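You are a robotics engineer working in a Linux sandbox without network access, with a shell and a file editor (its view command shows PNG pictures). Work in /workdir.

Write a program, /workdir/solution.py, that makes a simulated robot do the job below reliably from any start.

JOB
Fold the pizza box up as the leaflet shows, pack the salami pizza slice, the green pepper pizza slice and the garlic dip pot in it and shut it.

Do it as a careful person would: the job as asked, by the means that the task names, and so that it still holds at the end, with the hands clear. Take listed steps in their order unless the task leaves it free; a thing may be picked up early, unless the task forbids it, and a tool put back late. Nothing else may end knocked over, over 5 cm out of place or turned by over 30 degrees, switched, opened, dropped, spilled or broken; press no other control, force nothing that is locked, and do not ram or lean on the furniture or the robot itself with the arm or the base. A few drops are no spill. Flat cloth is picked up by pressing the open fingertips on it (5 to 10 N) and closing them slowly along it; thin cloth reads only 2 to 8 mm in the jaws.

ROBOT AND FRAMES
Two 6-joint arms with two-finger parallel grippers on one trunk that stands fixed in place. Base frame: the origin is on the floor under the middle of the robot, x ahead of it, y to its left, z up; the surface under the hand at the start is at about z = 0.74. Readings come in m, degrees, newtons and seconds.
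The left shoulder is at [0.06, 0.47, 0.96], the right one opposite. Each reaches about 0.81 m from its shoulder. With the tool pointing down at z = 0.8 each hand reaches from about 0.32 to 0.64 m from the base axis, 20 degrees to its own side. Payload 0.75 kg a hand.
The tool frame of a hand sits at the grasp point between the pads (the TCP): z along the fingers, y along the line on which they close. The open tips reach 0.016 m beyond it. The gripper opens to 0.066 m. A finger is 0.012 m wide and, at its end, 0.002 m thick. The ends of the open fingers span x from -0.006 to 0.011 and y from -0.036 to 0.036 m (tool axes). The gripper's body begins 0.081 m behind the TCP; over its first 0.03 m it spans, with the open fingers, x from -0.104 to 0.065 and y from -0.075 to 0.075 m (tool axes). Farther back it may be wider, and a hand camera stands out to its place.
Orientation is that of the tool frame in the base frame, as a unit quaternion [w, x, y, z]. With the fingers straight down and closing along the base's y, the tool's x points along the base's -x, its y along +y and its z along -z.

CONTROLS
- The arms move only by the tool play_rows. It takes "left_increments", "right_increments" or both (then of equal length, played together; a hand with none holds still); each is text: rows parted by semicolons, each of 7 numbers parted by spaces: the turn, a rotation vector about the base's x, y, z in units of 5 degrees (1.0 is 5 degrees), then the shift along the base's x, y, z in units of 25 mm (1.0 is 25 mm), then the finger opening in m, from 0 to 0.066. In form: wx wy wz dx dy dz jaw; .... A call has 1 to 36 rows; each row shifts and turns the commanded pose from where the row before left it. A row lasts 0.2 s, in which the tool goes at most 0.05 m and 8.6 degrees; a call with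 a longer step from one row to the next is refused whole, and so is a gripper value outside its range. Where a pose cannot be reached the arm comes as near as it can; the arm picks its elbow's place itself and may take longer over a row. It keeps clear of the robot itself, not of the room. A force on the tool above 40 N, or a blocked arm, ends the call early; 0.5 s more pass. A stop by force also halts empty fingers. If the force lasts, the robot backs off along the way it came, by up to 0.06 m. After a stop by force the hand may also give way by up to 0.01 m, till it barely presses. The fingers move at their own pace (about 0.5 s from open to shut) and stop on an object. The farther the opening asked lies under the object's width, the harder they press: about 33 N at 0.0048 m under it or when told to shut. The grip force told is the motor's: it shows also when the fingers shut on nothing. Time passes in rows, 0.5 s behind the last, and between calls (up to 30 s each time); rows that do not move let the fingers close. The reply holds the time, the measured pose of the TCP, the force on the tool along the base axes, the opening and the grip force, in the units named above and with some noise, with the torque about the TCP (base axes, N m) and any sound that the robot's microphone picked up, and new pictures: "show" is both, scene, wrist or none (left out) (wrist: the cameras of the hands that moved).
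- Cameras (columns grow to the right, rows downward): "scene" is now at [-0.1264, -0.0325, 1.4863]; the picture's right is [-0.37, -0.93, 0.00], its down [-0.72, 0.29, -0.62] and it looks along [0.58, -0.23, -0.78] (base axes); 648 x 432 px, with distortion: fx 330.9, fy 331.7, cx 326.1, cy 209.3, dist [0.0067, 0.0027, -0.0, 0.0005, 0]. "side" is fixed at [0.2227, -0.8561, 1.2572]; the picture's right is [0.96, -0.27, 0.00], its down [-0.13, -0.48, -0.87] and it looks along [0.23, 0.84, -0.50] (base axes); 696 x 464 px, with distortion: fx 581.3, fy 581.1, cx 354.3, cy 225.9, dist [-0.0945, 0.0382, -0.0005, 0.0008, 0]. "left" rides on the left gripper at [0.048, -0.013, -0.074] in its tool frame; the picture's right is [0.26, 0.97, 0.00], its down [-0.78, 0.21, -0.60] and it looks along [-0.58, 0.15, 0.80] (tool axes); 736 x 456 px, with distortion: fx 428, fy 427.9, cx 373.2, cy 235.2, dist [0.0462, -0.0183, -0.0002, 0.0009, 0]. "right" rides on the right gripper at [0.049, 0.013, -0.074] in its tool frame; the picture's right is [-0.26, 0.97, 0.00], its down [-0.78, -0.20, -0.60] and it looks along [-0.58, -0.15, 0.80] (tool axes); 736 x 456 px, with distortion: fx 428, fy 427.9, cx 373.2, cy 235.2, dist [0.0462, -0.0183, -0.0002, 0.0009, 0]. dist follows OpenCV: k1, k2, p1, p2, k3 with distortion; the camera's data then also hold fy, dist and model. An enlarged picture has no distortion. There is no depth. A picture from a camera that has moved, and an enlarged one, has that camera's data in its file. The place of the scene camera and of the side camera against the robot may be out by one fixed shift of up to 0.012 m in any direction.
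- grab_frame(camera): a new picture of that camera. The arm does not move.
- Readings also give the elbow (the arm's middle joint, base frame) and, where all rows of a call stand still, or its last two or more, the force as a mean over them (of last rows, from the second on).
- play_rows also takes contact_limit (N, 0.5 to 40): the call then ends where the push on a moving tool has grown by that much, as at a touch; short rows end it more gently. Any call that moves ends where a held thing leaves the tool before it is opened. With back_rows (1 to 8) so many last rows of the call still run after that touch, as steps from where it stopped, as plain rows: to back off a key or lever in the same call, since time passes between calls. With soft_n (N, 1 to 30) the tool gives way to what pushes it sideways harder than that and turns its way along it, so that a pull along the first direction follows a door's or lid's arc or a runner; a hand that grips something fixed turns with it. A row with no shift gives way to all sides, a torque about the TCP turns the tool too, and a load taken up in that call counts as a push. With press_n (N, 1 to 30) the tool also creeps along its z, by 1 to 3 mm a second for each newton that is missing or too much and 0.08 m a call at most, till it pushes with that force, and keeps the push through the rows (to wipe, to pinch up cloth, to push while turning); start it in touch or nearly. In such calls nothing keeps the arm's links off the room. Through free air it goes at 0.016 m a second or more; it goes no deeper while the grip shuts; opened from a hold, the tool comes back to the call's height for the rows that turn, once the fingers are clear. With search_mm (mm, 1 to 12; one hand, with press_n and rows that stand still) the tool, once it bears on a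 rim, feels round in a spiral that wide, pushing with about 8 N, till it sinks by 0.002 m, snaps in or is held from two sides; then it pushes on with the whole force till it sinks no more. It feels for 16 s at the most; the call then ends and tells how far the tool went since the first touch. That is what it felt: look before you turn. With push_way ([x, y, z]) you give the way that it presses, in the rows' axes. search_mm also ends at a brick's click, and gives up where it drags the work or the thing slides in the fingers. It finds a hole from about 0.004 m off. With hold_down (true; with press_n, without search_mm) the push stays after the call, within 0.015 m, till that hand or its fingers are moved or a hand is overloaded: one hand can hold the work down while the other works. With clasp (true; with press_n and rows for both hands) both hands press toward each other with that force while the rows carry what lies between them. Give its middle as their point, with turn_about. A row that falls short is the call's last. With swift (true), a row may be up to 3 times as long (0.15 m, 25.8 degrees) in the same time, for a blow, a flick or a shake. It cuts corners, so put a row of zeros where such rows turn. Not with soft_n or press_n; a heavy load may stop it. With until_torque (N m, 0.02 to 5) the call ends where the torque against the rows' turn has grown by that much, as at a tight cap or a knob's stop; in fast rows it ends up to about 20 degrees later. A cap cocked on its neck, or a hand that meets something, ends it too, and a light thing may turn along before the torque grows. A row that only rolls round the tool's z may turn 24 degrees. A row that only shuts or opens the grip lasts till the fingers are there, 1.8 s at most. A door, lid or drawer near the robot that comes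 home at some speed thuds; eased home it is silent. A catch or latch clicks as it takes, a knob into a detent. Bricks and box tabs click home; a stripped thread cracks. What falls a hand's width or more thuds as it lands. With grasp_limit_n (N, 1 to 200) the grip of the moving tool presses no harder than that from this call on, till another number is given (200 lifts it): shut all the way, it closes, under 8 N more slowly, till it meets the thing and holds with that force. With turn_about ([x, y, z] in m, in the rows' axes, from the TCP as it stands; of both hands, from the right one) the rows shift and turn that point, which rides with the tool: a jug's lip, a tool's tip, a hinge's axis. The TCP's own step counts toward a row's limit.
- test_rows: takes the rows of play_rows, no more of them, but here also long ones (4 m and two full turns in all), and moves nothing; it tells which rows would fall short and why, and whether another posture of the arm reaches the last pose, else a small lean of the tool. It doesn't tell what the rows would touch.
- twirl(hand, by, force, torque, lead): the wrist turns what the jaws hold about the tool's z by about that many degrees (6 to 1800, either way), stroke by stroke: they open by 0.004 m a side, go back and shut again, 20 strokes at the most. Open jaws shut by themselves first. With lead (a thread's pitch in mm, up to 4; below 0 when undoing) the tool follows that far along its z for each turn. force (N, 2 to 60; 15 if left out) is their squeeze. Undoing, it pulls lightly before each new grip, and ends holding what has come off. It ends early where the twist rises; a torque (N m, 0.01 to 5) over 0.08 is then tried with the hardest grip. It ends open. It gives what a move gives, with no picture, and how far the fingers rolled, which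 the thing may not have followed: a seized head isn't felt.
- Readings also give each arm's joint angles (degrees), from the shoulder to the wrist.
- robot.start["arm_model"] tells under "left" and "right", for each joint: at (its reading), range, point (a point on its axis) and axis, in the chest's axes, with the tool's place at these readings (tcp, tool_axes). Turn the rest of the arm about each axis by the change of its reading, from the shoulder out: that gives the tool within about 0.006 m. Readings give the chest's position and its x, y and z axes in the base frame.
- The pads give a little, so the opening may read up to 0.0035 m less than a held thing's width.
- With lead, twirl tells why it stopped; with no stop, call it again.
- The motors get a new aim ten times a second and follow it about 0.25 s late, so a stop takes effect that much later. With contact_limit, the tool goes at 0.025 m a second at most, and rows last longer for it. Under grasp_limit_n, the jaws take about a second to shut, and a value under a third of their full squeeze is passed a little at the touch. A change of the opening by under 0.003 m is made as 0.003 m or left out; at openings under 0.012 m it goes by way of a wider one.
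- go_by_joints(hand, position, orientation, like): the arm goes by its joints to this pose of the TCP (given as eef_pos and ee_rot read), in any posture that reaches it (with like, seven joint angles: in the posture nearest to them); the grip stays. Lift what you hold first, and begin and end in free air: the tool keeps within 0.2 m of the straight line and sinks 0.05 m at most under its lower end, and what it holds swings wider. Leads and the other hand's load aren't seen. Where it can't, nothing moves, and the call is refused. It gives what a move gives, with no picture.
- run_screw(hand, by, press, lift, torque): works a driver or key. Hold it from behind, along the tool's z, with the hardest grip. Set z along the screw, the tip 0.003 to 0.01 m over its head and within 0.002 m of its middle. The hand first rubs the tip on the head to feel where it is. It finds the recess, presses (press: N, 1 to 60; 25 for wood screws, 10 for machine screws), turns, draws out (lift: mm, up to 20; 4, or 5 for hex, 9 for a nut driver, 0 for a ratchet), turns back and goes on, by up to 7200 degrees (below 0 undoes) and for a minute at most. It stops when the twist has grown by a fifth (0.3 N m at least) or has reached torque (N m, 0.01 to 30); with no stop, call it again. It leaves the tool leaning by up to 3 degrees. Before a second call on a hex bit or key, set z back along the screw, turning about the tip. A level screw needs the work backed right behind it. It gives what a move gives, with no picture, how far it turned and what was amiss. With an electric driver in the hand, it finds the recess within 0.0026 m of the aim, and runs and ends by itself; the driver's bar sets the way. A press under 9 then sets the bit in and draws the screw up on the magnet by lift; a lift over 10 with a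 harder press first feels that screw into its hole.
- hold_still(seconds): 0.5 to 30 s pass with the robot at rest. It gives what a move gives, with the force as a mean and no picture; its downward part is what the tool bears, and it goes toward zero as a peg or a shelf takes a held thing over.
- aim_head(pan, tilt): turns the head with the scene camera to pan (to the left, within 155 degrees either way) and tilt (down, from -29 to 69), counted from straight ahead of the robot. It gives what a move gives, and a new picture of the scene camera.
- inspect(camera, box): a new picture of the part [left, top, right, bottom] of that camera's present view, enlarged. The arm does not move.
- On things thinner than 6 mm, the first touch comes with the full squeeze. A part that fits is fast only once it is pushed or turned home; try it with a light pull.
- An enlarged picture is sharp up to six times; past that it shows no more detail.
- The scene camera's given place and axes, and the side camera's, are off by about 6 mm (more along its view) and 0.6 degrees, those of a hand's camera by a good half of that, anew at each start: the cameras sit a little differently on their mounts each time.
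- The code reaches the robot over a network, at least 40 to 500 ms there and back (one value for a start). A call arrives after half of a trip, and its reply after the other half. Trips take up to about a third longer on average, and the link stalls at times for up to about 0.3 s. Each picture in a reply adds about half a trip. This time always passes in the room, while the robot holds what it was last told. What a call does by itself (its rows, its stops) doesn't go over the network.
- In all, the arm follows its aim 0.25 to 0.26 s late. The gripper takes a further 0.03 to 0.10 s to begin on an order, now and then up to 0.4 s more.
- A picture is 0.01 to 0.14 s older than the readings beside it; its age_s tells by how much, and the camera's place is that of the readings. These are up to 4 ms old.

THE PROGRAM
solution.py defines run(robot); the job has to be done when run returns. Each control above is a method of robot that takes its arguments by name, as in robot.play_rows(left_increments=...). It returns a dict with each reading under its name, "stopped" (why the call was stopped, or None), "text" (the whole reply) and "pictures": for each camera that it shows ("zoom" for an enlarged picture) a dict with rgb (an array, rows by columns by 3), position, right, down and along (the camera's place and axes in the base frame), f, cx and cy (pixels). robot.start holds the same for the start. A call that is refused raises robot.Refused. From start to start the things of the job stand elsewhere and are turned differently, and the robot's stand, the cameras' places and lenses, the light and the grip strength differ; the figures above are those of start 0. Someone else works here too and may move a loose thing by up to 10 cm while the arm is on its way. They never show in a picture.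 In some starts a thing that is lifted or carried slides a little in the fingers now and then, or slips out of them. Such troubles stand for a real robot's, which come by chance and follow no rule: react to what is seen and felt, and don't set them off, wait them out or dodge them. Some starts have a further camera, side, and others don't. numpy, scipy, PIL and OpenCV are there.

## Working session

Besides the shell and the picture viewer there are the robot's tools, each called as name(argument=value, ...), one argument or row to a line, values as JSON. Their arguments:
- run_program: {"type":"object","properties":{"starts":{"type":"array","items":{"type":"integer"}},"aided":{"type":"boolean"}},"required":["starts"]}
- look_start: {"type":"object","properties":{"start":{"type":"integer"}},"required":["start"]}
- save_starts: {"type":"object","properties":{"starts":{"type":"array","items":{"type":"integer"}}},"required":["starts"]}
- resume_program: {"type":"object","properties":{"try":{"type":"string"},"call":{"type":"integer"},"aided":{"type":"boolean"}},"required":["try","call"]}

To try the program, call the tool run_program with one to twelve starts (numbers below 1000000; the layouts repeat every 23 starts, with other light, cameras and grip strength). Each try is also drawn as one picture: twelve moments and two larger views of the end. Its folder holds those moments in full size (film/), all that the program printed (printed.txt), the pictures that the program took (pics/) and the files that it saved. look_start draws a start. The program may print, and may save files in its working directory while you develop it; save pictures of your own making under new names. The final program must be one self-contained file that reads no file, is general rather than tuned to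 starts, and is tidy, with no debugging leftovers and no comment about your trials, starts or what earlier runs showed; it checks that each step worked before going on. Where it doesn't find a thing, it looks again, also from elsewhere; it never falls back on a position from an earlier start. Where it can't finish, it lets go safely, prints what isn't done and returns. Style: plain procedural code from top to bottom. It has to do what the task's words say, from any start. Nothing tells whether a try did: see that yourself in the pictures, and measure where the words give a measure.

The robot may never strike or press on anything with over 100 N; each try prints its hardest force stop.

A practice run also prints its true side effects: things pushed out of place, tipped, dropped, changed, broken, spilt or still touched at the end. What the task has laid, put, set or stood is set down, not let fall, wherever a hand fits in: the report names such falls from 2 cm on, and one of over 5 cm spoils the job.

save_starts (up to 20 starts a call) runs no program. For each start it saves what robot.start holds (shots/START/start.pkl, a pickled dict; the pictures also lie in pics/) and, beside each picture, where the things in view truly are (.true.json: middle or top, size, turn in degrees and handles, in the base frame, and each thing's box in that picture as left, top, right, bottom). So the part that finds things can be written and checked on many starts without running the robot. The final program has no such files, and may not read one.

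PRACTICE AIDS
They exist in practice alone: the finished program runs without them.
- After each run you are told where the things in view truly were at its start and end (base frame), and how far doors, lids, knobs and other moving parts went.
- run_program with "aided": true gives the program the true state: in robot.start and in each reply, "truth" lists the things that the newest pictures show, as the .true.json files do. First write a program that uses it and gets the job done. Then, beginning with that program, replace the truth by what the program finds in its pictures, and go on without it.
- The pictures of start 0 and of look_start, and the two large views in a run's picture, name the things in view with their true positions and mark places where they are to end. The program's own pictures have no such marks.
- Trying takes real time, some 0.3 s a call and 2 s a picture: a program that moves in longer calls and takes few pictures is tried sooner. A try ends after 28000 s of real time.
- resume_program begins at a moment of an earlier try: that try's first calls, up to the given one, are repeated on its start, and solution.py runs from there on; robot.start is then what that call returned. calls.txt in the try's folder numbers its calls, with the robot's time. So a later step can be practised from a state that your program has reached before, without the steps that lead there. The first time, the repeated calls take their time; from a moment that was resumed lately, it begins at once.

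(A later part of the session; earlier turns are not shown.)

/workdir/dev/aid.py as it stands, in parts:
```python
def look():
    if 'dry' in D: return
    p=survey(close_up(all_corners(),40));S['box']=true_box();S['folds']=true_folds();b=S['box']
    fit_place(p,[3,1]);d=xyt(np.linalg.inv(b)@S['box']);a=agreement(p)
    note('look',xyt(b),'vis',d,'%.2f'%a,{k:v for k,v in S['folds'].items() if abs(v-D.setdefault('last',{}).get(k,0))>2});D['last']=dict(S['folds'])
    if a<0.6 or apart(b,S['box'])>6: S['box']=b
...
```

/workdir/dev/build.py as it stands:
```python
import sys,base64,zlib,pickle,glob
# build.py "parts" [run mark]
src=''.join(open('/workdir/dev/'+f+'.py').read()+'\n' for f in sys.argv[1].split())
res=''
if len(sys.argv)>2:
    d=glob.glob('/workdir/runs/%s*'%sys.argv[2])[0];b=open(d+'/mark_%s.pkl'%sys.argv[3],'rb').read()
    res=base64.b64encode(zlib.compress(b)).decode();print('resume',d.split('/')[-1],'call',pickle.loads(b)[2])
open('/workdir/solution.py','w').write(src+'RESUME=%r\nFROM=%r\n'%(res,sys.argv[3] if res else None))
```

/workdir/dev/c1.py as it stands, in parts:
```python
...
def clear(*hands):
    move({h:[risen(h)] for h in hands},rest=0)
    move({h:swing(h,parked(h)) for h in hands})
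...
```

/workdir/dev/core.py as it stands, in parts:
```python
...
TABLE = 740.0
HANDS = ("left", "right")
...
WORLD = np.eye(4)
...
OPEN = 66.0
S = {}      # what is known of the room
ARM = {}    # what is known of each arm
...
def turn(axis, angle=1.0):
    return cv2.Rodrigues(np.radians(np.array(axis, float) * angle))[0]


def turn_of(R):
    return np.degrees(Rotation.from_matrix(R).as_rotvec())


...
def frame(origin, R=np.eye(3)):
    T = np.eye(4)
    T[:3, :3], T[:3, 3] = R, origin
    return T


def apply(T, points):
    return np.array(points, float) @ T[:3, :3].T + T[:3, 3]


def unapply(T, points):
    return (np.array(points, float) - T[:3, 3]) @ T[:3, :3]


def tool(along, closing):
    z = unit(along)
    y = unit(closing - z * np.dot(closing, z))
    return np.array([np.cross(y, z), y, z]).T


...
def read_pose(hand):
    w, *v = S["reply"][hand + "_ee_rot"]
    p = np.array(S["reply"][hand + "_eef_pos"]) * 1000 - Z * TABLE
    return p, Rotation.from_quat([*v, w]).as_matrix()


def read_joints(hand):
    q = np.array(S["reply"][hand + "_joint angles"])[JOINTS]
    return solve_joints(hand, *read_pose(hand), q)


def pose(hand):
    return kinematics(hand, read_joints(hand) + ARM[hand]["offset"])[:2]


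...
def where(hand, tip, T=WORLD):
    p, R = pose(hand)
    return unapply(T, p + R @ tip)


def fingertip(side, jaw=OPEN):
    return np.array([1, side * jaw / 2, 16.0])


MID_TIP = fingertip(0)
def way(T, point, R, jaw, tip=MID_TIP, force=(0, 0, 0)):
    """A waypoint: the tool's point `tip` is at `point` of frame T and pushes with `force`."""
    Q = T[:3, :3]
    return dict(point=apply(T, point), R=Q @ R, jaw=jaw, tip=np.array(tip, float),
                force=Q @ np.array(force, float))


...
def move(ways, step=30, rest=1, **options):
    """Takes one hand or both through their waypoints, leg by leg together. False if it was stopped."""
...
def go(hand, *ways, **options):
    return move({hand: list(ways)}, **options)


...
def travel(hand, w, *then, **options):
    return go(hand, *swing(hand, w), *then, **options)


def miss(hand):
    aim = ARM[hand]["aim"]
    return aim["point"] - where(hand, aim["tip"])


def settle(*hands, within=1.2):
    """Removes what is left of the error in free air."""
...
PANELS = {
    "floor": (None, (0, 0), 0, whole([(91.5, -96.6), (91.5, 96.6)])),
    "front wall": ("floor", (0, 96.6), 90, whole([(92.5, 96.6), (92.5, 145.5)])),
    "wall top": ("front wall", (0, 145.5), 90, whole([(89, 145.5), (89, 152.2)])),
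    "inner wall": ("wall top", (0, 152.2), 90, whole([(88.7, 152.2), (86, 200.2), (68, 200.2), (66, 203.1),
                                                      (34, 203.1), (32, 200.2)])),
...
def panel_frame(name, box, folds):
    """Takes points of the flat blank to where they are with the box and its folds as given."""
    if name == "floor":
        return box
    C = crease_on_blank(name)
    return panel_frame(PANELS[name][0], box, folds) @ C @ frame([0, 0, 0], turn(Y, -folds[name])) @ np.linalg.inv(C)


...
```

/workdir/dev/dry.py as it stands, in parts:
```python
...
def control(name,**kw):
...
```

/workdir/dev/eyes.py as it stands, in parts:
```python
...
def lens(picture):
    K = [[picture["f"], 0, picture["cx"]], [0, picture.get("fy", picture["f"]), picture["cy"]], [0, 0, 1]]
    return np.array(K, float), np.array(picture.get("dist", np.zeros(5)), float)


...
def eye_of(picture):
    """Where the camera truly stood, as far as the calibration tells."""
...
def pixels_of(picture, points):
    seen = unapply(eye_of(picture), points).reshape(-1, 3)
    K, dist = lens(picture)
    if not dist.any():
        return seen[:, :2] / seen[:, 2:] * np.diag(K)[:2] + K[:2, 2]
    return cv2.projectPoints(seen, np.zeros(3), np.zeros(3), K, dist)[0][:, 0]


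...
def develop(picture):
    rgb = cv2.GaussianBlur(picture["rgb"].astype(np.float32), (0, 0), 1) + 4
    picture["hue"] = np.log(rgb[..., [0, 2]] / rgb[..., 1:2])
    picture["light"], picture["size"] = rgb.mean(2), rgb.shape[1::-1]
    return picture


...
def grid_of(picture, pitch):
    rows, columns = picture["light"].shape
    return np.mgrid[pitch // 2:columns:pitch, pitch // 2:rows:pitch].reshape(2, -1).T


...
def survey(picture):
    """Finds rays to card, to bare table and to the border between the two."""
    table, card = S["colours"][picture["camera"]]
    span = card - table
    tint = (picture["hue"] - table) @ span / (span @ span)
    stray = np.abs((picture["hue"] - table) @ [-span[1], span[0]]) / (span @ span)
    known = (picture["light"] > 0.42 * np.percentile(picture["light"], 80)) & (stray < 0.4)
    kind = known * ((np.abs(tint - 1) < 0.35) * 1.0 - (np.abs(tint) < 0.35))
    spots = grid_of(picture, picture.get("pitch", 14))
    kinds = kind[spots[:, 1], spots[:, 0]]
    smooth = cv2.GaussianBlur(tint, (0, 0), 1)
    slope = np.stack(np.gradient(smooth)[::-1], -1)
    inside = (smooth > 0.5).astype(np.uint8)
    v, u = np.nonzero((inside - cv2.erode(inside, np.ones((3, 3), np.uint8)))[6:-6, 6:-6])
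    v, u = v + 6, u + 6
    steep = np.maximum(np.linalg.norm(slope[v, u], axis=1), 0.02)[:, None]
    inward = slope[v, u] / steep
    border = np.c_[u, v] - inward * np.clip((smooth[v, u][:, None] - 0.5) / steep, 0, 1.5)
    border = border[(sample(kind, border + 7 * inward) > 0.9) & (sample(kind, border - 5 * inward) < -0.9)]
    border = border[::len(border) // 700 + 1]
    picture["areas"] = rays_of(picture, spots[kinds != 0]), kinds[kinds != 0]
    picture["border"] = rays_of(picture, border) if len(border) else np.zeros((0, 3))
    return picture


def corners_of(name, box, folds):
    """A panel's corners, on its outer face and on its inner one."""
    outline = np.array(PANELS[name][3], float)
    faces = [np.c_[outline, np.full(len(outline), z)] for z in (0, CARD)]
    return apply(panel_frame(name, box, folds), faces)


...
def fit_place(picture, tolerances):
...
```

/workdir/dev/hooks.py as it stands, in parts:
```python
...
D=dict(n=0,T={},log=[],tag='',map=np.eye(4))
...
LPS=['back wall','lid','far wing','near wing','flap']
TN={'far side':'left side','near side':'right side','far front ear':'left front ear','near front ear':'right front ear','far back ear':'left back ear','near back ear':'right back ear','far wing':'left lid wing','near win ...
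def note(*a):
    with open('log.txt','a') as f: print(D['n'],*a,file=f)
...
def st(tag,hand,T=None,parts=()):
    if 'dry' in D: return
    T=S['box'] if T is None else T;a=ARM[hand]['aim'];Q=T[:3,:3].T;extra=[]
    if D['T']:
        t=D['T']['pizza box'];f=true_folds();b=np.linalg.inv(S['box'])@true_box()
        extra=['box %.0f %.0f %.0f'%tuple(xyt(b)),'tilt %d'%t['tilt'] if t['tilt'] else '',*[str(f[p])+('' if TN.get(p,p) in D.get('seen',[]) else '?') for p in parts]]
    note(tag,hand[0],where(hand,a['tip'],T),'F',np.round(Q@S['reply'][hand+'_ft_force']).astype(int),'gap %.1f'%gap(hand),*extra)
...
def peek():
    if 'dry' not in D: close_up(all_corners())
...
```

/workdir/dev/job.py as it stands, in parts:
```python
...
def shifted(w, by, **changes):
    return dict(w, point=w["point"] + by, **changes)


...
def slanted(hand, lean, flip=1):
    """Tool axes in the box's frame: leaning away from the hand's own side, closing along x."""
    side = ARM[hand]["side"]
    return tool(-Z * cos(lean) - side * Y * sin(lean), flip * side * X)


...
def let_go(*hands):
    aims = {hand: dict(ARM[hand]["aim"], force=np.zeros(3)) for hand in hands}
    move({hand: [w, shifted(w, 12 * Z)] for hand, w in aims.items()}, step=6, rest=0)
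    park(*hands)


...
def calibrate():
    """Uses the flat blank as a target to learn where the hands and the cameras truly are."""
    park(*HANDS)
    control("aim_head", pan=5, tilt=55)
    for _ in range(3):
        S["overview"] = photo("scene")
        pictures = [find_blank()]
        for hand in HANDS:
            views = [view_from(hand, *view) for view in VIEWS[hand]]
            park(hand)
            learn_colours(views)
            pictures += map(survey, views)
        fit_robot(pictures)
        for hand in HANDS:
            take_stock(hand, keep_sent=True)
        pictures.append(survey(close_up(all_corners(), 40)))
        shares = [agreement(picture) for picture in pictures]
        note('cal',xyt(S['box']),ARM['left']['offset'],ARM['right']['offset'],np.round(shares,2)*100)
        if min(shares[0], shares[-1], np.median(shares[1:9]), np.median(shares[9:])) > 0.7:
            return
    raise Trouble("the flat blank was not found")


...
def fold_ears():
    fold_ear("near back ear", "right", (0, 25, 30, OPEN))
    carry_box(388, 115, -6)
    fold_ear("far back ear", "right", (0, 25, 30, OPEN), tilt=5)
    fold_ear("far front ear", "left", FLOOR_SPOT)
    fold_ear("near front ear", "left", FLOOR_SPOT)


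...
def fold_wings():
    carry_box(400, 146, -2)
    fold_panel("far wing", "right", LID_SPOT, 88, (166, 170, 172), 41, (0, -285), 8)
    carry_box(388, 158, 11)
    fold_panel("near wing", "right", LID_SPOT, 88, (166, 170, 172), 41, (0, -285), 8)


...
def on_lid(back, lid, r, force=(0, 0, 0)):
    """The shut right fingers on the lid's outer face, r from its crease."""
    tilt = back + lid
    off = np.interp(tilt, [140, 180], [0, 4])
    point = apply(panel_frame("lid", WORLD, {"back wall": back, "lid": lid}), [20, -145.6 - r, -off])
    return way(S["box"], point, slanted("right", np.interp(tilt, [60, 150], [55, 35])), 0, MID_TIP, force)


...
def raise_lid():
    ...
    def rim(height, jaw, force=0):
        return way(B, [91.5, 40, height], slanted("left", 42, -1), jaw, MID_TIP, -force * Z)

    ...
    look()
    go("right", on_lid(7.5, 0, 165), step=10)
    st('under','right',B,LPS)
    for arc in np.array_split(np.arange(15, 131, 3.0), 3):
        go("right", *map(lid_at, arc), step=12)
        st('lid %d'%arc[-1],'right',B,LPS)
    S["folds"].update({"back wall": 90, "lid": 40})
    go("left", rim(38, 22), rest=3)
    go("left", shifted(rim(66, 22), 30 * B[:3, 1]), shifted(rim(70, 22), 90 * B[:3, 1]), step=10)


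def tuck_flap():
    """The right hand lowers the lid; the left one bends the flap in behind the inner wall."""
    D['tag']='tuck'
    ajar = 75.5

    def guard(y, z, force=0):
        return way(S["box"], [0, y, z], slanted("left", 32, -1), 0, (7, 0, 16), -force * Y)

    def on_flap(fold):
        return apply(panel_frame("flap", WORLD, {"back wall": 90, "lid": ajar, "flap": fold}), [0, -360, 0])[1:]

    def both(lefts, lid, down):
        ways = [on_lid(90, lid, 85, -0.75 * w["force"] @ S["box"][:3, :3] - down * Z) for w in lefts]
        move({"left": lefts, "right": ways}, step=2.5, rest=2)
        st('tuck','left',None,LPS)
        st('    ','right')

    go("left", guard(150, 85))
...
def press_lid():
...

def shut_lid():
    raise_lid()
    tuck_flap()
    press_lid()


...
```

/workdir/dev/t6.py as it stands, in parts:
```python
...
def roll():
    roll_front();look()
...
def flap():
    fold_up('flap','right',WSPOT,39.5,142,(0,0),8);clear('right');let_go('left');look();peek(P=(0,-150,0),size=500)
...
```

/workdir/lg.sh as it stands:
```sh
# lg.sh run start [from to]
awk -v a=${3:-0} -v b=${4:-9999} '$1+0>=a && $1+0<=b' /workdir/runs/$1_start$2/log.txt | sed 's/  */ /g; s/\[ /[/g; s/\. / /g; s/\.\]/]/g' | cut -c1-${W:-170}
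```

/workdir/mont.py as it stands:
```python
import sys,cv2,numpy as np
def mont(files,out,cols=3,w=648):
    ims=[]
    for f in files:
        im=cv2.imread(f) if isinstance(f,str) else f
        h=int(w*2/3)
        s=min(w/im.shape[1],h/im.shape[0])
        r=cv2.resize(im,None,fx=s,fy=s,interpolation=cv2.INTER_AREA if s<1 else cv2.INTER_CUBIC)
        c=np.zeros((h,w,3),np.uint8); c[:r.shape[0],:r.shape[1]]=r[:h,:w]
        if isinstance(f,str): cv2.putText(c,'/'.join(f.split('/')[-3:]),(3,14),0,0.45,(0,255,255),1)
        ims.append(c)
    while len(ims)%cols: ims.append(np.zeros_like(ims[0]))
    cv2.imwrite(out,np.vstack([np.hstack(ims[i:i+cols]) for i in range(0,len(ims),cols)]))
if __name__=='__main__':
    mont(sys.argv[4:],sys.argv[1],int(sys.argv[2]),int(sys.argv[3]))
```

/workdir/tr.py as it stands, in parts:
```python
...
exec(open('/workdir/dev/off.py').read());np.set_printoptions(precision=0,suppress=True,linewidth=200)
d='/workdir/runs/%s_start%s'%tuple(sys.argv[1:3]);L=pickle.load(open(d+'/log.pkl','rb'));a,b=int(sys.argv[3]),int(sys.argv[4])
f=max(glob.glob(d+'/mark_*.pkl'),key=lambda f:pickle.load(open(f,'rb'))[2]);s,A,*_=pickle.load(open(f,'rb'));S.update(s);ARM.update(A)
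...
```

```bash
cd /workdir/dev; cp job.py job_039.py; cp core.py core_039.py; python3 - <<'E'
s=open('job.py').read()
a=s.index('def tuck_flap():');b=s.index('def shut_lid():')
new='''def astride(rise, fold, lid_off=0, flap_off=0, push=0):
    """The left jaws astride the lid's front corner: one fingertip on the lid, one on the flap."""
    folds = {"back wall": 89, "lid": 91 - rise, "flap": fold}
    top = apply(panel_frame("lid", WORLD, folds), [0, -299, -lid_off])
    front = apply(panel_frame("flap", WORLD, folds), [0, -355, -flap_off])
    jaw = min(OPEN, np.linalg.norm(front - top))
    return way(S["box"], top, tool(np.cross(front - top, X), front - top), jaw, fingertip(-1, jaw),
               -push * Y - (2 + push / 5) * Z * (lid_off == 0))


def tuck_flap():
    """The left hand takes the lid over and bends the flap in, while the right one backs the box."""
    D['tag']='tuck'

    def backing(y, z, force=0):
        return way(S["box"], [0, y, z], slanted("right", 35), 0, MID_TIP - 6 * X, force * Y)

    def both(*lefts, **options):
        move({"left": lefts, "right": [backing(-99.5, 30, -0.7 * w["force"] @ S["box"][:3, 1]) for w in lefts]}, **options)
        st('tuck','left',None,LPS)
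        st('    ','right')

    def pressing(height, force):
        return way(S["box"], [0, 57, height], tool(-Z, Y), 60, fingertip(-1, 60), -force * Z)

    go("right", *map(lid_at, np.arange(132, 156, 2.0)), step=8)
    S["folds"]["lid"] = 64
    st('ajar','right',None,LPS)
    fold = S["folds"]["flap"]
    travel("left", shifted(astride(26, fold, 14, 12), 40 * Z))
    look()
    go("left", astride(26, fold, 14, 12), step=10)
    settle("left", within=2)
    go("left", astride(26, fold, 0, 8), astride(19, fold, 0, 8), step=5)
    st('taken','left',None,LPS)
    go("right", shifted(ARM["right"]["aim"], 25 * Z, force=np.zeros(3)), backing(-120, 85), backing(-112, 30), step=10)
    S["folds"].update({"back wall": 88, "lid": 73})
    look()
    settle("right", within=2)
    go("right", backing(-100, 30), step=4)
    st('backed','right',None,LPS)
    both(*[astride(19, a, push=np.interp(a, [fold, 118], [0, 6])) for a in np.linspace(fold, 118, 8)], step=4, rest=3)
    peek()
    both(*[astride(rise, 99 + rise, push=5) for rise in np.linspace(18, 13.5, 4)], step=3, rest=2)
    both(*[astride(rise, 99 + rise, push=5) for rise in np.linspace(12.5, 10, 3)], step=3, rest=3)
    peek()
    both(pressing(76, 3), step=4, rest=2)
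    both(pressing(51, 4), step=2, rest=3)
    for force in (7, 10, 13):
        if where("left", fingertip(-1, 60))[2] > 51.5:
            both(pressing(51, force), rest=3)
    go("right", backing(-112, 32), step=4, rest=0)
    go("left", pressing(51, 0), pressing(62, 0), step=2)
    S["folds"].update({"back wall": 89, "lid": 91, "flap": 88})
    let_go(*HANDS)
    look()
    control("hold_still", seconds=20)
    look()


'''
s=s[:a]+new+s[b:]
s=s.replace('''    tuck_flap()
    press_lid()
''','''    tuck_flap()
    for h in HANDS:
        p,R=ARM[h]['sent'];note('sent',h,p,'read',read_pose(h)[0],turn_of(read_pose(h)[1]@R.T))
        for dp in (0,0):
            q=Rotation.from_matrix(R).as_quat();t0=S['reply']['time']
            r=control('go_by_joints',hand=h,position=list((p+Z*TABLE)/1000),orientation=[q[3],*q[:3]],like=list(S['reply'][h+'_joint angles']))
            note('joints',h,read_pose(h)[0],turn_of(read_pose(h)[1]@R.T),S['reply']['time']-t0,r['text'][:150].replace('\\n',' '))
            w=ARM[h]['aim'];go(h,shifted(w,60*Z+40*X),w);note('back',read_pose(h)[0],turn_of(read_pose(h)[1]@R.T),miss(h))
''')
s=s.replace('''    go("left", shifted(rim(66, 22), 30 * B[:3, 1]), shifted(rim(70, 22), 90 * B[:3, 1]), step=10)
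''','''    go("left", shifted(rim(66, 22), 30 * B[:3, 1]), shifted(rim(70, 22), 90 * B[:3, 1]), step=10, rest=0)
    go("left", shifted(rim(170, 22), 120 * B[:3, 1]))
''')
open('job.py','w').write(s)
E
python3 build.py "core eyes job hooks aid"; python3 dry.py -v -e "
S['box']=frame([352,102,0],turn(Z,-6));S['folds'].update({p:90 for p in PANELS if p not in('lid','back wall')});S['folds']['flap']=78;park(*HANDS);raise_lid();tuck_flap()" | tail -32
```

```text
lid raise_lid 533 hh 524  | l  [26 40 96 61 46 65]
lid raise_lid 534 hh 524  | l  [26 40 96 61 46 65]
lid raise_lid 536 hh 228  | r  [ 35  32 103  19  37 -63]
lid raise_lid 538 hh 228  | r  [ 35  32 103  19  37 -63]
lid raise_lid 540 hh 116  | r  [ 50  53  37  -7 102 -34]
lid raise_lid 542 hh 122  | r  [ 41  31  89   4  57 -45]
lid raise_lid 543 hh 193  | r  [ 41  31  89   4  57 -45]
lid raise_lid 544 hh 200  | r  [ 27  10 107   4  60 -59]
lid raise_lid 545 hh 344  | r  [   6   29  140   94   53 -166]
lid raise_lid 548 hh 347  | r  [  19   31  135  105   50 -164]
lid raise_lid 551 hh 283  | r  [  31   10  127   87   41 -124]
lid raise_lid 551 hh 157  | r  [ 47  24 103  69  29 -93]
lid raise_lid 551 hh 100  | r  [ 53  36  83  38  32 -59]
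lid raise_lid 554 hh 100  | l pan 10 far wing [26 40 96 61 46 65]
lid raise_lid 555 hh 106  | l pan 11 far wing [ 14  33 102  55  54  61]
lid raise_lid 556 hh 178  | l  [10 21 99 47 66 71]
tuck tuck_flap 584 hh 157  | r  [ 55  43  72  28  36 -47]
tuck tuck_flap 588 hh 11  | l  [ 40  13 101  12  59  29]
tuck tuck_flap 590 hh 3  | l  [ 40  17 104  13  53  27]
tuck tuck_flap 592 hh 1  | l  [ 40  19 106  11  49  27]
tuck tuck_flap 594 hh 13  | r  [ 51  36 101  58  21 -84]
tuck tuck_flap 598 hh 93  | r  [ 52  38  99  55  22 -80]
tuck both 577 hh 98  | l  [ 31  19 117  51  41 -14] | r  [ 52  38  99  55  22 -80]
tuck both 577 hh 128  | l  [ 29  21 118  60  41 -24] | r  [ 52  38  99  55  22 -80]
tuck both 577 hh 138  | l  [ 28  23 119  65  41 -31] | r  [ 52  38  99  55  22 -80]
tuck both 577 hh 81  | l  [ 43  23 104   0  53  37] | r  [ 52  38  99  55  22 -80]
tuck both 577 hh 81  | l  [ 43  26 105   0  49  37] | r  [ 52  38  99  55  22 -80]
tuck tuck_flap 610 hh 84  | r  [ 51  36 101  57  22 -83]
tuck tuck_flap 611 hh 93  | l  [ 43  25 104   0  51  37]
tuck let_go 40 hh 93  | l fin 10 lid [ 43  24 104   0  53  37] | r  [ 51  34 102  54  22 -80]
tuck park 32 hh 93  | l  [ 43  20 102   0  59  37] | r  [ 51  26 100  40  29 -64]
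tuck park 34 hh 136  | l  [  9 -17 130   0  67   0] | r  [  9 -17 130   0  67   0]
```

```bash
cd /workdir/dev; sed -i 's/np.interp(tilt, \[60, 150\], \[55, 35\])/np.interp(tilt, [60, 120, 150], [55, 42, 52])/' job.py; python3 build.py "core eyes job hooks aid"; python3 dry.py -v -e "
S['box']=frame([352,102,0],turn(Z,-6));S['folds'].update({p:90 for p in PANELS if p not in('lid','back wall')});S['folds']['flap']=78;park(*HANDS);raise_lid();tuck_flap()" | tail -22 | head -13;  python3 build.py "core eyes job hooks aid" 039_start7 shut_lid
```

```text
lid raise_lid 551 hh 283  | r  [  31   10  127   87   41 -124]
lid raise_lid 551 hh 157  | r  [ 47  24 103  70  29 -94]
lid raise_lid 551 hh 100  | r  [ 52  35  87  53  28 -74]
lid raise_lid 554 hh 100  | l pan 10 far wing [26 40 96 61 46 65]
lid raise_lid 555 hh 107  | l pan 11 far wing [ 14  33 102  55  54  61]
lid raise_lid 556 hh 183  | l  [10 21 99 47 66 71]
tuck tuck_flap 584 hh 198  | r  [ 52  41  87  79  25 -99]
tuck tuck_flap 588 hh 54  | l  [ 40  13 101  12  59  29]
tuck tuck_flap 590 hh 40  | l  [ 40  17 104  13  53  27]
tuck tuck_flap 592 hh 27  | l  [ 40  19 106  11  49  27]
tuck tuck_flap 594 hh 52  | r  [ 51  36 101  58  21 -84]
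tuck tuck_flap 598 hh 93  | r  [ 52  38  99  55  22 -80]
tuck both 577 hh 98  | l  [ 31  19 117  51  41 -14] | r  [ 52  38  99  55  22 -80]
resume 039_start7 call 493
```

resume_program(
  try="039_start7",
  call=493,
  aided=true,
)

```text
start 7: the program ran to its end; ended at 1243 s after 57 calls; force stops 0; side effects: none; picture: runs/040_start7/film.png
truly, at the start (base frame, m): pizza box middle [0.429, 0.085, 0.741], turned -167.0 degrees; salami pizza slice middle [0.518, -0.404, 0.762], turned 92.0 degrees; pizza box inside top [0.429, 0.083, 0.743], turned -167.0 degrees; green pepper pizza slice middle [0.433, -0.415, 0.762], turned 101.0 degrees; garlic dip pot middle [0.346, -0.426, 0.763], turned -83.0 degrees; pizza box right back ear middle [0.343, -0.059, 0.741], turned to 0.0 degrees (shut 90.0, open 0.0); pizza box right side middle [0.316, 0.058, 0.741], turned to 0.0 degrees (shut 90.0, open 0.0); pizza board middle [0.433, -0.415, 0.746], turned -83.0 degrees; pizza box back wall middle [0.456, -0.034, 0.741], turned to -0.0 degrees (shut 90.0, open 0.0); pizza box right lid wing middle [0.38, -0.174, 0.741], turned to 0.0 degrees (shut 90.0, open 0.0); pizza box right front ear middle [0.288, 0.178, 0.741], turned to -0.0 degrees (shut 90.0, open 0.0); pizza box lid flap middle [0.507, -0.255, 0.741], turned to 0.0 degrees (shut 90.0, open 0.0); pizza box lid middle [0.482, -0.147, 0.741], turned to 0.0 degrees (shut 90.0, open 0.0); pizza box front wall middle [0.402, 0.203, 0.741], turned to -0.0 degrees (shut 90.0, open 0.0); pizza box wall top middle [0.395, 0.23, 0.741], turned to -0.0 degrees (shut 90.0, open 0.0); pizza box left back ear middle [0.569, -0.007, 0.741], turned to 0.0 degrees (shut 90.0, open 0.0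)
truly, at the end (base frame, m): pizza box middle [0.347, 0.103, 0.741], turned 174.0 degrees; salami pizza slice middle [0.388, 0.086, 0.753], turned 71.0 degrees; pizza box inside top [0.346, 0.102, 0.743], turned 174.0 degrees; green pepper pizza slice middle [0.304, 0.097, 0.753], turned 98.0 degrees; garlic dip pot middle [0.351, 0.144, 0.754], turned -88.0 degrees; pizza board middle [0.433, -0.415, 0.746], turned -83.0 degrees; pizza box wall top middle [0.356, 0.197, 0.791], turned to 89.5 degrees (shut 90.0, open 0.0); pizza box right front ear middle [0.294, 0.202, 0.766], turned to 89.6 degrees (shut 90.0, open 0.0); pizza box front wall middle [0.356, 0.2, 0.766], turned to 89.4 degrees (shut 90.0, open 0.0); pizza box inner wall middle [0.355, 0.193, 0.766], turned to 89.7 degrees (shut 90.0, open 0.0); pizza box lid flap middle [0.355, 0.188, 0.768], turned to 86.4 degrees (shut 90.0, open 0.0); pizza box left front ear middle [0.418, 0.19, 0.766], turned to 89.6 degrees (shut 90.0, open 0.0); pizza box right side middle [0.256, 0.112, 0.766], turned to 90.0 degrees (shut 90.0, open 0.0); pizza box right lid wing middle [0.26, 0.108, 0.77], turned to 90.9 degrees (shut 90.0, open 0.0); pizza box lid middle [0.346, 0.096, 0.789], turned to 93.3 degrees (shut 90.0, open 0.0); pizza box left lid wing middle [0.432, 0.091, 0.77], turned to 92.2 degrees (shut 90.0, open 0.0)
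truly, parts that move: pizza box right back ear turns from 90 (shut) to 0 (open) degrees: 0 at the start, -63.5 to 167.6 on the way, 89.4 at the end; pizza box right side turns from 90 (shut) to 0 (open) degrees: 0 at the start, 0 to 158.2 on the way, 90 at the end; pizza box back wall turns from 90 (shut) to 0 (open) degrees: -0 at the start, -0.1 to 90.5 on the way, 87.5 at the end; pizza box right lid wing turns from 90 (shut) to 0 (open) degrees: 0 at the start, 0 to 165.2 on the way, 90.9 at the end; pizza box right front ear turns from 90 (shut) to 0 (open) degrees: -0 at the start, -69.2 to 158 on the way, 89.6 at the end; pizza box lid flap turns from 90 (shut) to 0 (open) degrees: 0 at the start, 0 to 138.1 on the way, 86.4 at the end; pizza box lid turns from 90 (shut) to 0 (open) degrees: 0 at the start, -0.1 to 93.3 on the way, 93.3 at the end; pizza box front wall turns from 90 (shut) to 0 (open) degrees: -0 at the start, -0 to 90.6 on the way, 89.4 at the end
```

```bash
cd /workdir; sh lg.sh 040 7 511 | cut -c1-190
```

```text
511 lid 90 r [20.6 -104 144.8] F [-5 -9 2] gap 0.0 box 1 -1 0 78.1 15.2 92.2 90.9 78.0
512 lid 129 r [20.5 -41.4 115.4] F [-4 -6 5] gap 0.0 box 1 -1 0 90.5 40.2 92.2 90.9 78.0
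516 ajar r [20.3 -20.5 86.9] F [-5 -7 6] gap 0.0 box 1 2 0 90.5 66.7 92.2 90.9 78.0
518 look [351.4 105.1 -5.6] vis [-0.1 0.7 0 ] 0.91 {'back wall': 90.5, 'lid': 66.7, 'far back ear': 90.0}
521 taken l [-0.5 46.8 100.7] F [8 -7 -2] gap 51.6 box 0 -1 -0 90.5 70.6 92.2 90.9? 78.0
523 look [351.4 105.1 -5.6] vis [-0.2 0.8 0 ] 0.92 {'lid': 70.6}
527 backed r [0.5 -100 30.7] F [-4 -8 4] gap 0.0 box 0 -1 -0 90.5 70.6 92.2? 90.9 78.0
528 tuck l [-1.6 43.4 101 ] F [1 1 5] gap 31.4 box 0 0 -0 85.6 75.3 92.2 90.9? 120.4
528 r [-1.1 -97.1 30.4] F [-4 -9 4] gap 0.0 box 0 0 -0 
530 tuck l [-2.5 46.8 86.5] F [0 1 2] gap 34.1 box -0 1 -0 87.2 79.3 92.2? 90.9 120.3
530 r [-2.3 -95.4 30.5] F [-2 -8 4] gap 0.0 box -0 1 -0 
531 tuck l [-2.8 48.7 77.5] F [3 1 5] gap 34.3 box -0 1 1 87.5 82.6 92.2? 90.9 118.7
531 r [-2.2 -95.2 30.5] F [-3 -6 4] gap 0.0 box -0 1 1 
533 tuck l [-1.2 56.7 74.2] F [-6 5 2] gap 60.5 box -0 1 -0 88.5 83.1 92.2 90.9? 93.0
533 r [-3.5 -95.6 30.3] F [-2 -2 3] gap 0.0 box -0 1 -0 
534 tuck l [-2.1 57.5 47.7] F [1 -2 4] gap 60.2 box -0 1 -0 88.3 93.3 92.2 90.9? 86.6
534 r [-3.3 -95.6 30.1] F [-1 -2 3] gap 0.0 box -0 1 -0 
540 look [351.4 107.1 -5.6] vis [-1.4 1.1 0.5] 0.96 {'back wall': 87.5, 'lid': 93.3, 'flap': 86.4}
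542 look [351.4 107.1 -5.6] vis [-1.5 1.1 0.5] 0.96 {}
542 sent left [300.7 422.2 212.1] read [297.4 422.9 212.2] [0.2 0.8 0 ]
543 joints left [299.5 422.7 211.3] [0.2 0.2 0 ] 1.5 time: 1231.5 left_eef_pos: [0.2995, 0.4227, 0.9513] left_ee_rot: [0.013, 0.07, 0.997, -0.025] left_ft_force: [1.2, 0.
544 back [300.7 422.1 209.1] [-0 1 -0.1] [-2.5 -0.4 -3 ]
545 joints left [299.7 422.7 208.2] [0.1 1 -0.1] 0.900000000000091 time: 1234.5 left_eef_pos: [0.2997, 0.4227, 0.9482] left_ee_rot: [0.006, 0.071, 0.997, -0.026] left_ft_
546 back [298.9 425 207.4] [0.1 0.8 -0.2] [-0.7 -3.3 -1.4]
546 sent right [294.2 -441.8 213.9] read [291.3 -438.8 207.8] [-0.2 1.1 0.9]
547 joints right [290.6 -441 207.9] [-0.2 1.3 0.4] 0.8999999999998636 time: 1237.6 left_eef_pos: [0.2986, 0.425, 0.9473] left_ee_rot: [0.007, 0.072, 0.997, -0.026] left_f
548 back [293.9 -440.6 211.2] [-0.1 0.9 0.1] [0.1 2.3 -5.6]
549 joints right [293.3 -440.6 210.4] [-0.1 0.9 0.1] 1.0 time: 1240.7 left_eef_pos: [0.2985, 0.4249, 0.9471] left_ee_rot: [0.006, 0.072, 0.997, -0.027] left_ft_force: [5.
550 back [293.5 -441.9 210.6] [-0.2 1.1 -0.3] [0.5 3.7 -5 ]
550 MARK end
550 END {'front wall': 89.4, 'wall top': 89.5, 'inner wall': 89.7, 'back wall': 87.5, 'lid': 93.3, 'flap': 86.4, 'far side': 89.8, 'near side': 90.0, 'far front ear': 89.
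```

```bash
cd /workdir/dev; cat > off.py <<'E'
# offline helpers: load the pictures of a run
import pickle,glob,sys,time
for f in('core','eyes'): exec(open('/workdir/dev/%s.py'%f).read())
np.set_printoptions(precision=1,suppress=True,linewidth=200)
sys.path.insert(0,'/workdir');from mont import mont
TN={'far side':'left side','near side':'right side','far front ear':'left front ear','near front ear':'right front ear','far back ear':'left back ear','near back ear':'right back ear','far wing':'left lid wing','near wing':'right lid wing','flap':'lid flap'}
def load(run,start):
    d='/workdir/runs/%s_start%s'%(run,start);L=pickle.load(open(d+'/log.pkl','rb'));P=[]
    for r in L:
        if r.get('state'):
            for c,p in r['pictures'].items(): P.append(dict(p,camera=r['kw']['camera'],file=d+'/p%03d_%s.jpg'%(r['n'],c),n=r['n'],T=r['T'],kind=c,state=r['state'],tag=r['tag'],map=r['map'],reply=r,seen=[t['name'].replace('pizza box ','') for t in r.get('truth',[])]))
    return P
def enter(p):
    s,a,*_=pickle.loads(p['state']);S.clear();S.update(s);ARM.update(a);cam=p['camera']
    return develop(dict(p,rgb=cv2.imread(p['file'])[:,:,::-1],joints=read_joints(cam) if cam in HANDS else None))
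def tbox(T):
    t=T['pizza box'];c=np.array(t['centre'])*1000;c[2]=0;return frame(c,turn(Z,t['yaw']-180))
def tfolds(T): return {p:T.get(TN.get(p,p),{}).get('now',0) for p in PANELS}
def truth(p): S['box']=p['map']@tbox(p['T']);S['folds']=tfolds(p['T'])
def xyt(B): return np.r_[B[:2,3],turn_of(B[:3,:3])[2]]
def draw(p,sc=1):
    im=cv2.resize(p['rgb'][:,:,::-1],None,fx=sc,fy=sc,interpolation=cv2.INTER_CUBIC)
    for n in PANELS:
        c=corners_of(n,S['box'],S['folds'])[1];c=np.vstack([np.linspace(a,b,12) for a,b in zip(c,np.roll(c,-1,0))]);z=unapply(eye_of(p),c);c=c[z[:,2]>0.6*np.linalg.norm(z,axis=1)]
        if len(c):
            for u in pixels_of(p,c): cv2.circle(im,tuple(np.int32((u+.5)*sc)),1,(255,0,0),-1)
    return im
E
python3 - <<'E'
exec(open('/workdir/dev/off.py').read())
P=load('039',7)
print([(p['n'],p['kind'][0],p['tag'][:9]) for p in P if p['n']>40])
q=enter([p for p in P if p['kind']=='zoom'][-1]);print(q['size'],q['f'],eye_of(q)[:3,3])
E
```

```text
[(43, 'z', 'calibrate'), (47, 'z', 'fold_side'), (53, 'z', 'fold_side'), (56, 'z', 'fold_side'), (62, 'z', 'fold_side'), (65, 'z', 'fold_side'), (71, 'z', 'fold_side'), (74, 'z', 'fold_side'), (80, 'z', 'fold_side'), (84, 'z', 'fold_side'), (112, 'z', 'near side'), (118, 'z', 'near side'), (149, 'z', 'far side'), (153, 'z', 'fold_ears'), (166, 'z', 'near back'), (168, 'z', 'near back'), (177, 'z', 'near back'), (181, 'z', 'near back'), (194, 'z', 'far back '), (197, 'z', 'far back '), (209, 'z', 'far front'), (213, 'z', 'far front'), (226, 'z', 'near fron'), (229, 'z', 'fold_fron'), (276, 'z', 'roll'), (284, 'z', 'roll'), (286, 'z', 'fold_wing'), (295, 'z', 'fold_wing'), (299, 'z', 'fold_wing'), (327, 'z', 'far wing'), (329, 'z', 'far wing'), (337, 'z', 'far wing'), (340, 'z', 'far wing'), (368, 'z', 'near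 wing'), (372, 'z', 'fold_flap'), (400, 'z', 'flap'), (402, 'z', 'pack_food'), (411, 'z', 'pack_food'), (412, 'z', 'salami pi'), (414, 'r', 'salami pi'), (416, 'r', 'salami pi'), (426, 'r', 'salami pi'), (432, 'r', 'salami pi'), (437, 'r', 'salami pi'), (440, 'z', 'salami pi'), (441, 'z', 'green pep'), (443, 'r', 'green pep'), (445, 'r', 'green pep'), (450, 'r', 'green pep'), (456, 'r', 'green pep'), (461, 'r', 'green pep'), (464, 'z', 'green pep'), (465, 'z', 'garlic di'), (467, 'r', 'garlic di'), (469, 'r', 'garlic di'), (478, 'r', 'garlic di'), (485, 'r', 'garlic di'), (490, 'r', 'garlic di'), (493, 'z', 'garlic di'), (508, 'z', 'lid'), (516, 'z', 'tuck'), (519, 'z', 'tuck'), (523, 'z', 'tuck'), (526, 'z', 'tuck'), (530, 'z', 'tuck'), (539, 'z', 'tuck'), (541, 'z', 'tuck')]
(648, 436) 1041.8 [-119.5    6.4  729.5]
```

```bash
cd /workdir; r=runs/039_start7; python3 mont.py m.png 3 648 $r/p149_zoom.jpg $r/p194_zoom.jpg $r/p226_zoom.jpg $r/p276_zoom.jpg $r/p284_zoom.jpg $r/p400_zoom.jpg $r/p493_zoom.jpg runs/040_start7/p523_zoom.jpg runs/040_start7/p540_zoom.jpg
```

```text
(no output)
```

View /workdir/m.png

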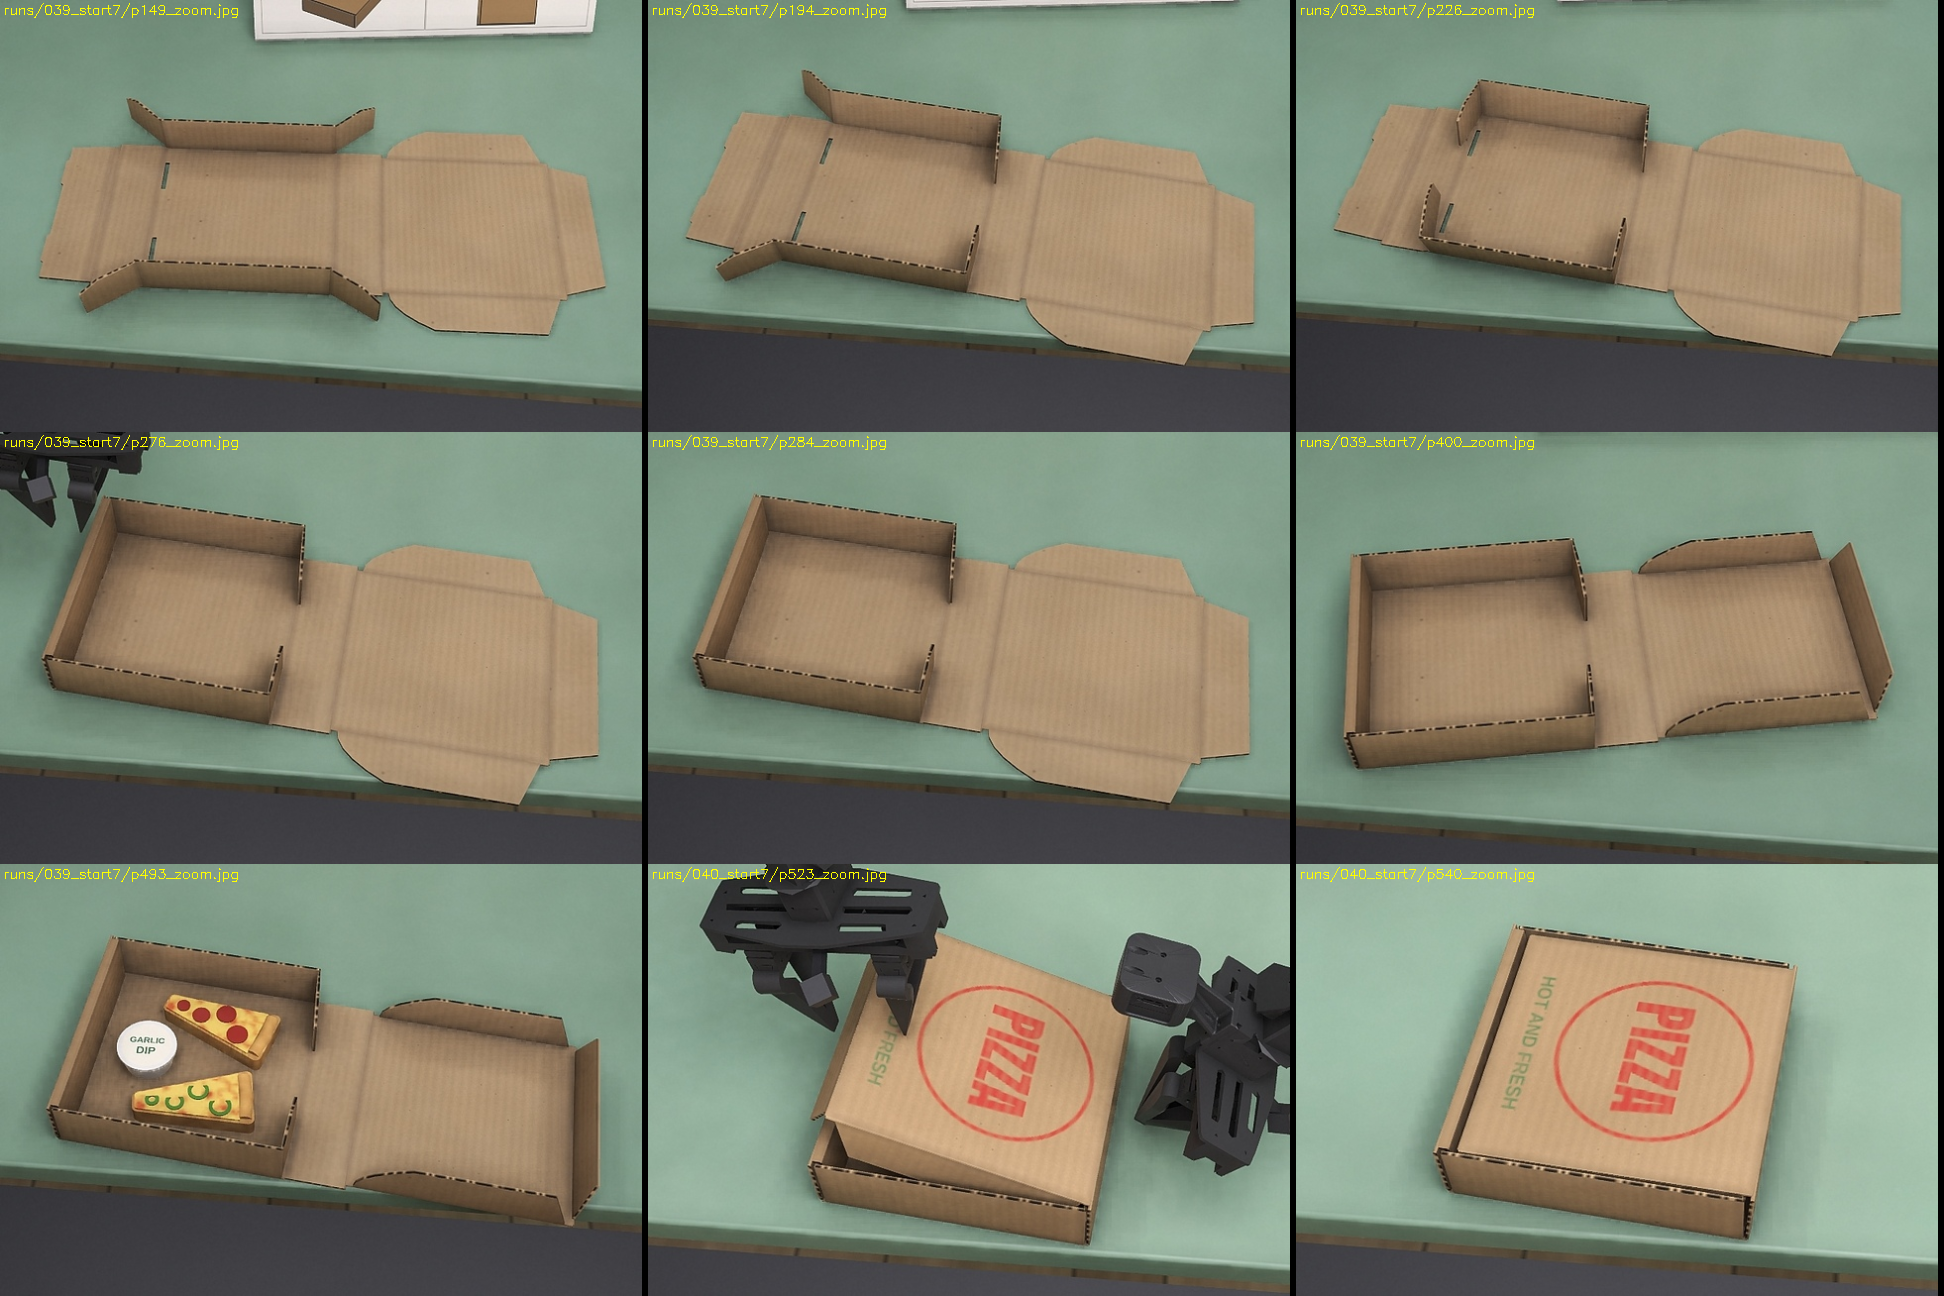

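```bash
cd /workdir/dev; python3 - <<'E'
s=open('eyes.py').read()
s=s.replace('''    spots = grid_of(picture, picture.get("pitch", 14))
''','''    picture["kind"] = kind
    spots = grid_of(picture, picture.get("pitch", 14))
''')
s+='''

def sketch(picture, folds):
    """Which panel each pixel would show with these folds; 0 where there is none."""
    eye, (K, _) = eye_of(picture), lens(picture)
    labels, nearness = np.zeros(picture["kind"].shape, np.uint8), np.zeros(picture["kind"].shape, np.float32)
    for label, name in enumerate(PANELS, 1):
        corners = corners_of(name, S["box"], folds).mean(0)
        mask = cv2.fillPoly(np.zeros_like(labels), [np.int32(pixels_of(picture, corners) * 16)], 1, shift=4)
        left, top, width, height = cv2.boundingRect(mask)
        v, u = part = np.s_[top:top + height, left:left + width]
        first, second, third = unapply(eye, corners[:3])
        normal = np.cross(second - first, third - first)
        a, b, c = normal @ np.linalg.inv(K) / (normal @ first)
        near = a * np.r_[u] + b * np.r_[v][:, None] + c
        shows = (mask[part] > 0) & (near > nearness[part])
        labels[part][shows], nearness[part][shows] = label, near[shows]
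    return labels


def likeness(picture, folds):
    """How well the box with these folds explains the picture's edges and colours."""
    if "edges" not in picture:
        slope = np.linalg.norm(np.gradient(np.log(picture["light"])), axis=0)
        slope = cv2.GaussianBlur(slope, (0, 0), 1.2)
        picture["edges"] = slope / (slope + 0.04)
    labels = sketch(picture, folds)
    lines, near_lines = (cv2.morphologyEx(labels, cv2.MORPH_GRADIENT, np.ones((n, n), np.uint8)) > 0 for n in (3, 5))
    colours = np.where(labels > 0, picture["kind"], -picture["kind"])
    return (picture["edges"][lines] - 0.25).sum() + 0.25 * np.minimum(colours, 0)[~near_lines].sum()


def fit_fold(picture, name, low, high):
    angles = np.arange(low, high + 1, 4.0)
    for _ in range(2):
        best = max(angles, key=lambda angle: likeness(picture, dict(S["folds"], **{name: angle})))
        angles = np.clip(best + np.arange(-3, 4), low, high)
    S["folds"][name] = best
'''
open('eyes.py','w').write(s)
E
cat > k3.py <<'E'
exec(open('/workdir/dev/off.py').read())
from collections import defaultdict
E=defaultdict(list)
def one(s):
  out=[]
  last=dict.fromkeys(PANELS,0);first=True
  for p in load('039',s):
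    if p['kind']!='zoom' or p['n']<44: continue
    q=enter(p);truth(p);tf=dict(S['folds'])
    if any(np.linalg.norm(pose(h)[0][:2]-[300,430*ARM[h]['side']])>40 for h in HANDS) or p['kind']!='zoom' or p['reply']['kw']['box'][0]>400: continue
    ch=[n for n in PANELS if abs(tf[n]-last[n])>5] if not first else ['near side','far side','far wing','near wing','flap','front wall'];last=tf;first=False
    if not ch: continue
    survey(q);fit_place(q,[3,1])
    for n in ch:
        t0=time.time();fit_fold(q,n,*((-80,120) if 'ear' in n.split() else (0,120)));out.append((n,s,p['n'],tf[n],S['folds'][n]));S['folds'][n]=tf[n]
  return out
from multiprocessing import Pool
cv2.setNumThreads(1)
t0=time.time()
for o in Pool(2).map(one,[4,7,9,12,21,0,18]):
    for n,*r in o: E[n].append(r)
for n,v in E.items():
    print(n,' '.join('%d:%+.0f'%(t,e-t)+('(%d/%d)'%(s,k) if abs(e-t)>5 else '') for s,k,t,e in sorted(v,key=lambda r:r[2])))
print(time.time()-t0,sum(map(len,E.values())))
E
OMP_NUM_THREADS=1 python3 k3.py
```

```text
near side 0:+0 0:+0 0:+0 0:+2 0:+0 0:+0 0:+0 74:-1 74:-0 74:-0 74:-2 75:-1 75:-1 81:-2 81:-1 81:-1 81:-1 81:-2 82:-1 88:-3 88:-1 88:-2 88:-1 89:-1 89:-2 89:-2 90:-1 90:-1 90:-2 90:-2 90:-0
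far side 0:+0 0:+0 0:+0 0:+0 0:+3 0:+6(0/53) 0:+0 75:+2 81:-1 82:+2 82:+2 82:+0 82:+0 82:+1 86:+0 88:+1 90:-1 90:-1 90:-1 90:-0 90:+1 92:+0 92:-1 93:+1 93:+0 93:-1
far wing 0:+0 0:+0 0:-0 0:-0 0:-0 0:-0 0:-0 92:+0 97:-0 99:-0 99:+0 99:+0
near wing 0:+0 0:+0 0:+2 0:+0 0:-0 0:-0 0:-0 89:-2 90:-0 90:-1 91:-1 92:-1
flap -1:+106(9/534) -1:+117(12/514) -1:+105(7/539) -1:+105(21/539) 0:+1 0:+0 0:+0 0:+1 0:+1 0:+0 0:+0 76:+0 77:+1 78:+1 78:+1 79:+1 87:-42(4/537)
front wall 0:+0 0:+0 0:+0 0:+0 0:+0 0:+0 0:+1 16:-0 89:-0 89:-0 89:-0 89:-0 89:+1
near front ear -35:-2 -34:-2 -34:-1 -34:-2 -33:-1 -33:-2 83:+0 83:-1 84:+0 84:-0 84:+1 85:+0 89:+8(7/284) 89:+6(9/285) 89:+7(12/260) 89:+6(21/281)
near back ear -33:-4 -32:-3 -32:-2 -32:-3 -31:-2 -31:-2 83:-2 87:+1 87:+1 87:+1 88:+2 88:+3 90:-167(4/537)
far front ear -41:+2 -41:+2 -41:+1 -40:+2 -40:+2 -35:+1 81:+0 83:-0 84:-1 84:-0 85:-0 85:-2 89:+21(7/284) 89:+21(9/285) 89:+15(12/260)
far back ear -41:+1 -41:-0 -41:+0 -40:+1 -40:+1 -35:-1 81:+7(12/170) 81:+6(0/197) 82:+6(9/194) 83:+7(4/181) 83:+5(21/191) 84:+4 89:-39(7/539) 89:-38(21/539) 90:-6(4/537) 90:-40(9/534) 90:-38(12/514)
wall top 27:+0 88:+0 88:-1 89:-0 89:+30(4/277) 90:-0 94:+12(21/539) 94:+14(7/539) 94:+14(9/534)
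inner wall 18:-0 84:+19(7/539) 84:+20(9/534) 84:+13(21/539) 88:-1 89:-0 89:-1 90:-0 90:-0
back wall 88:-37(9/534) 89:-38(7/539) 89:-39(21/539) 89:-39(12/514) 90:-2
lid 55:-47(12/514) 55:-47(21/539) 56:-47(7/539) 56:-46(9/534) 92:-3
36.827107191085815 200
```

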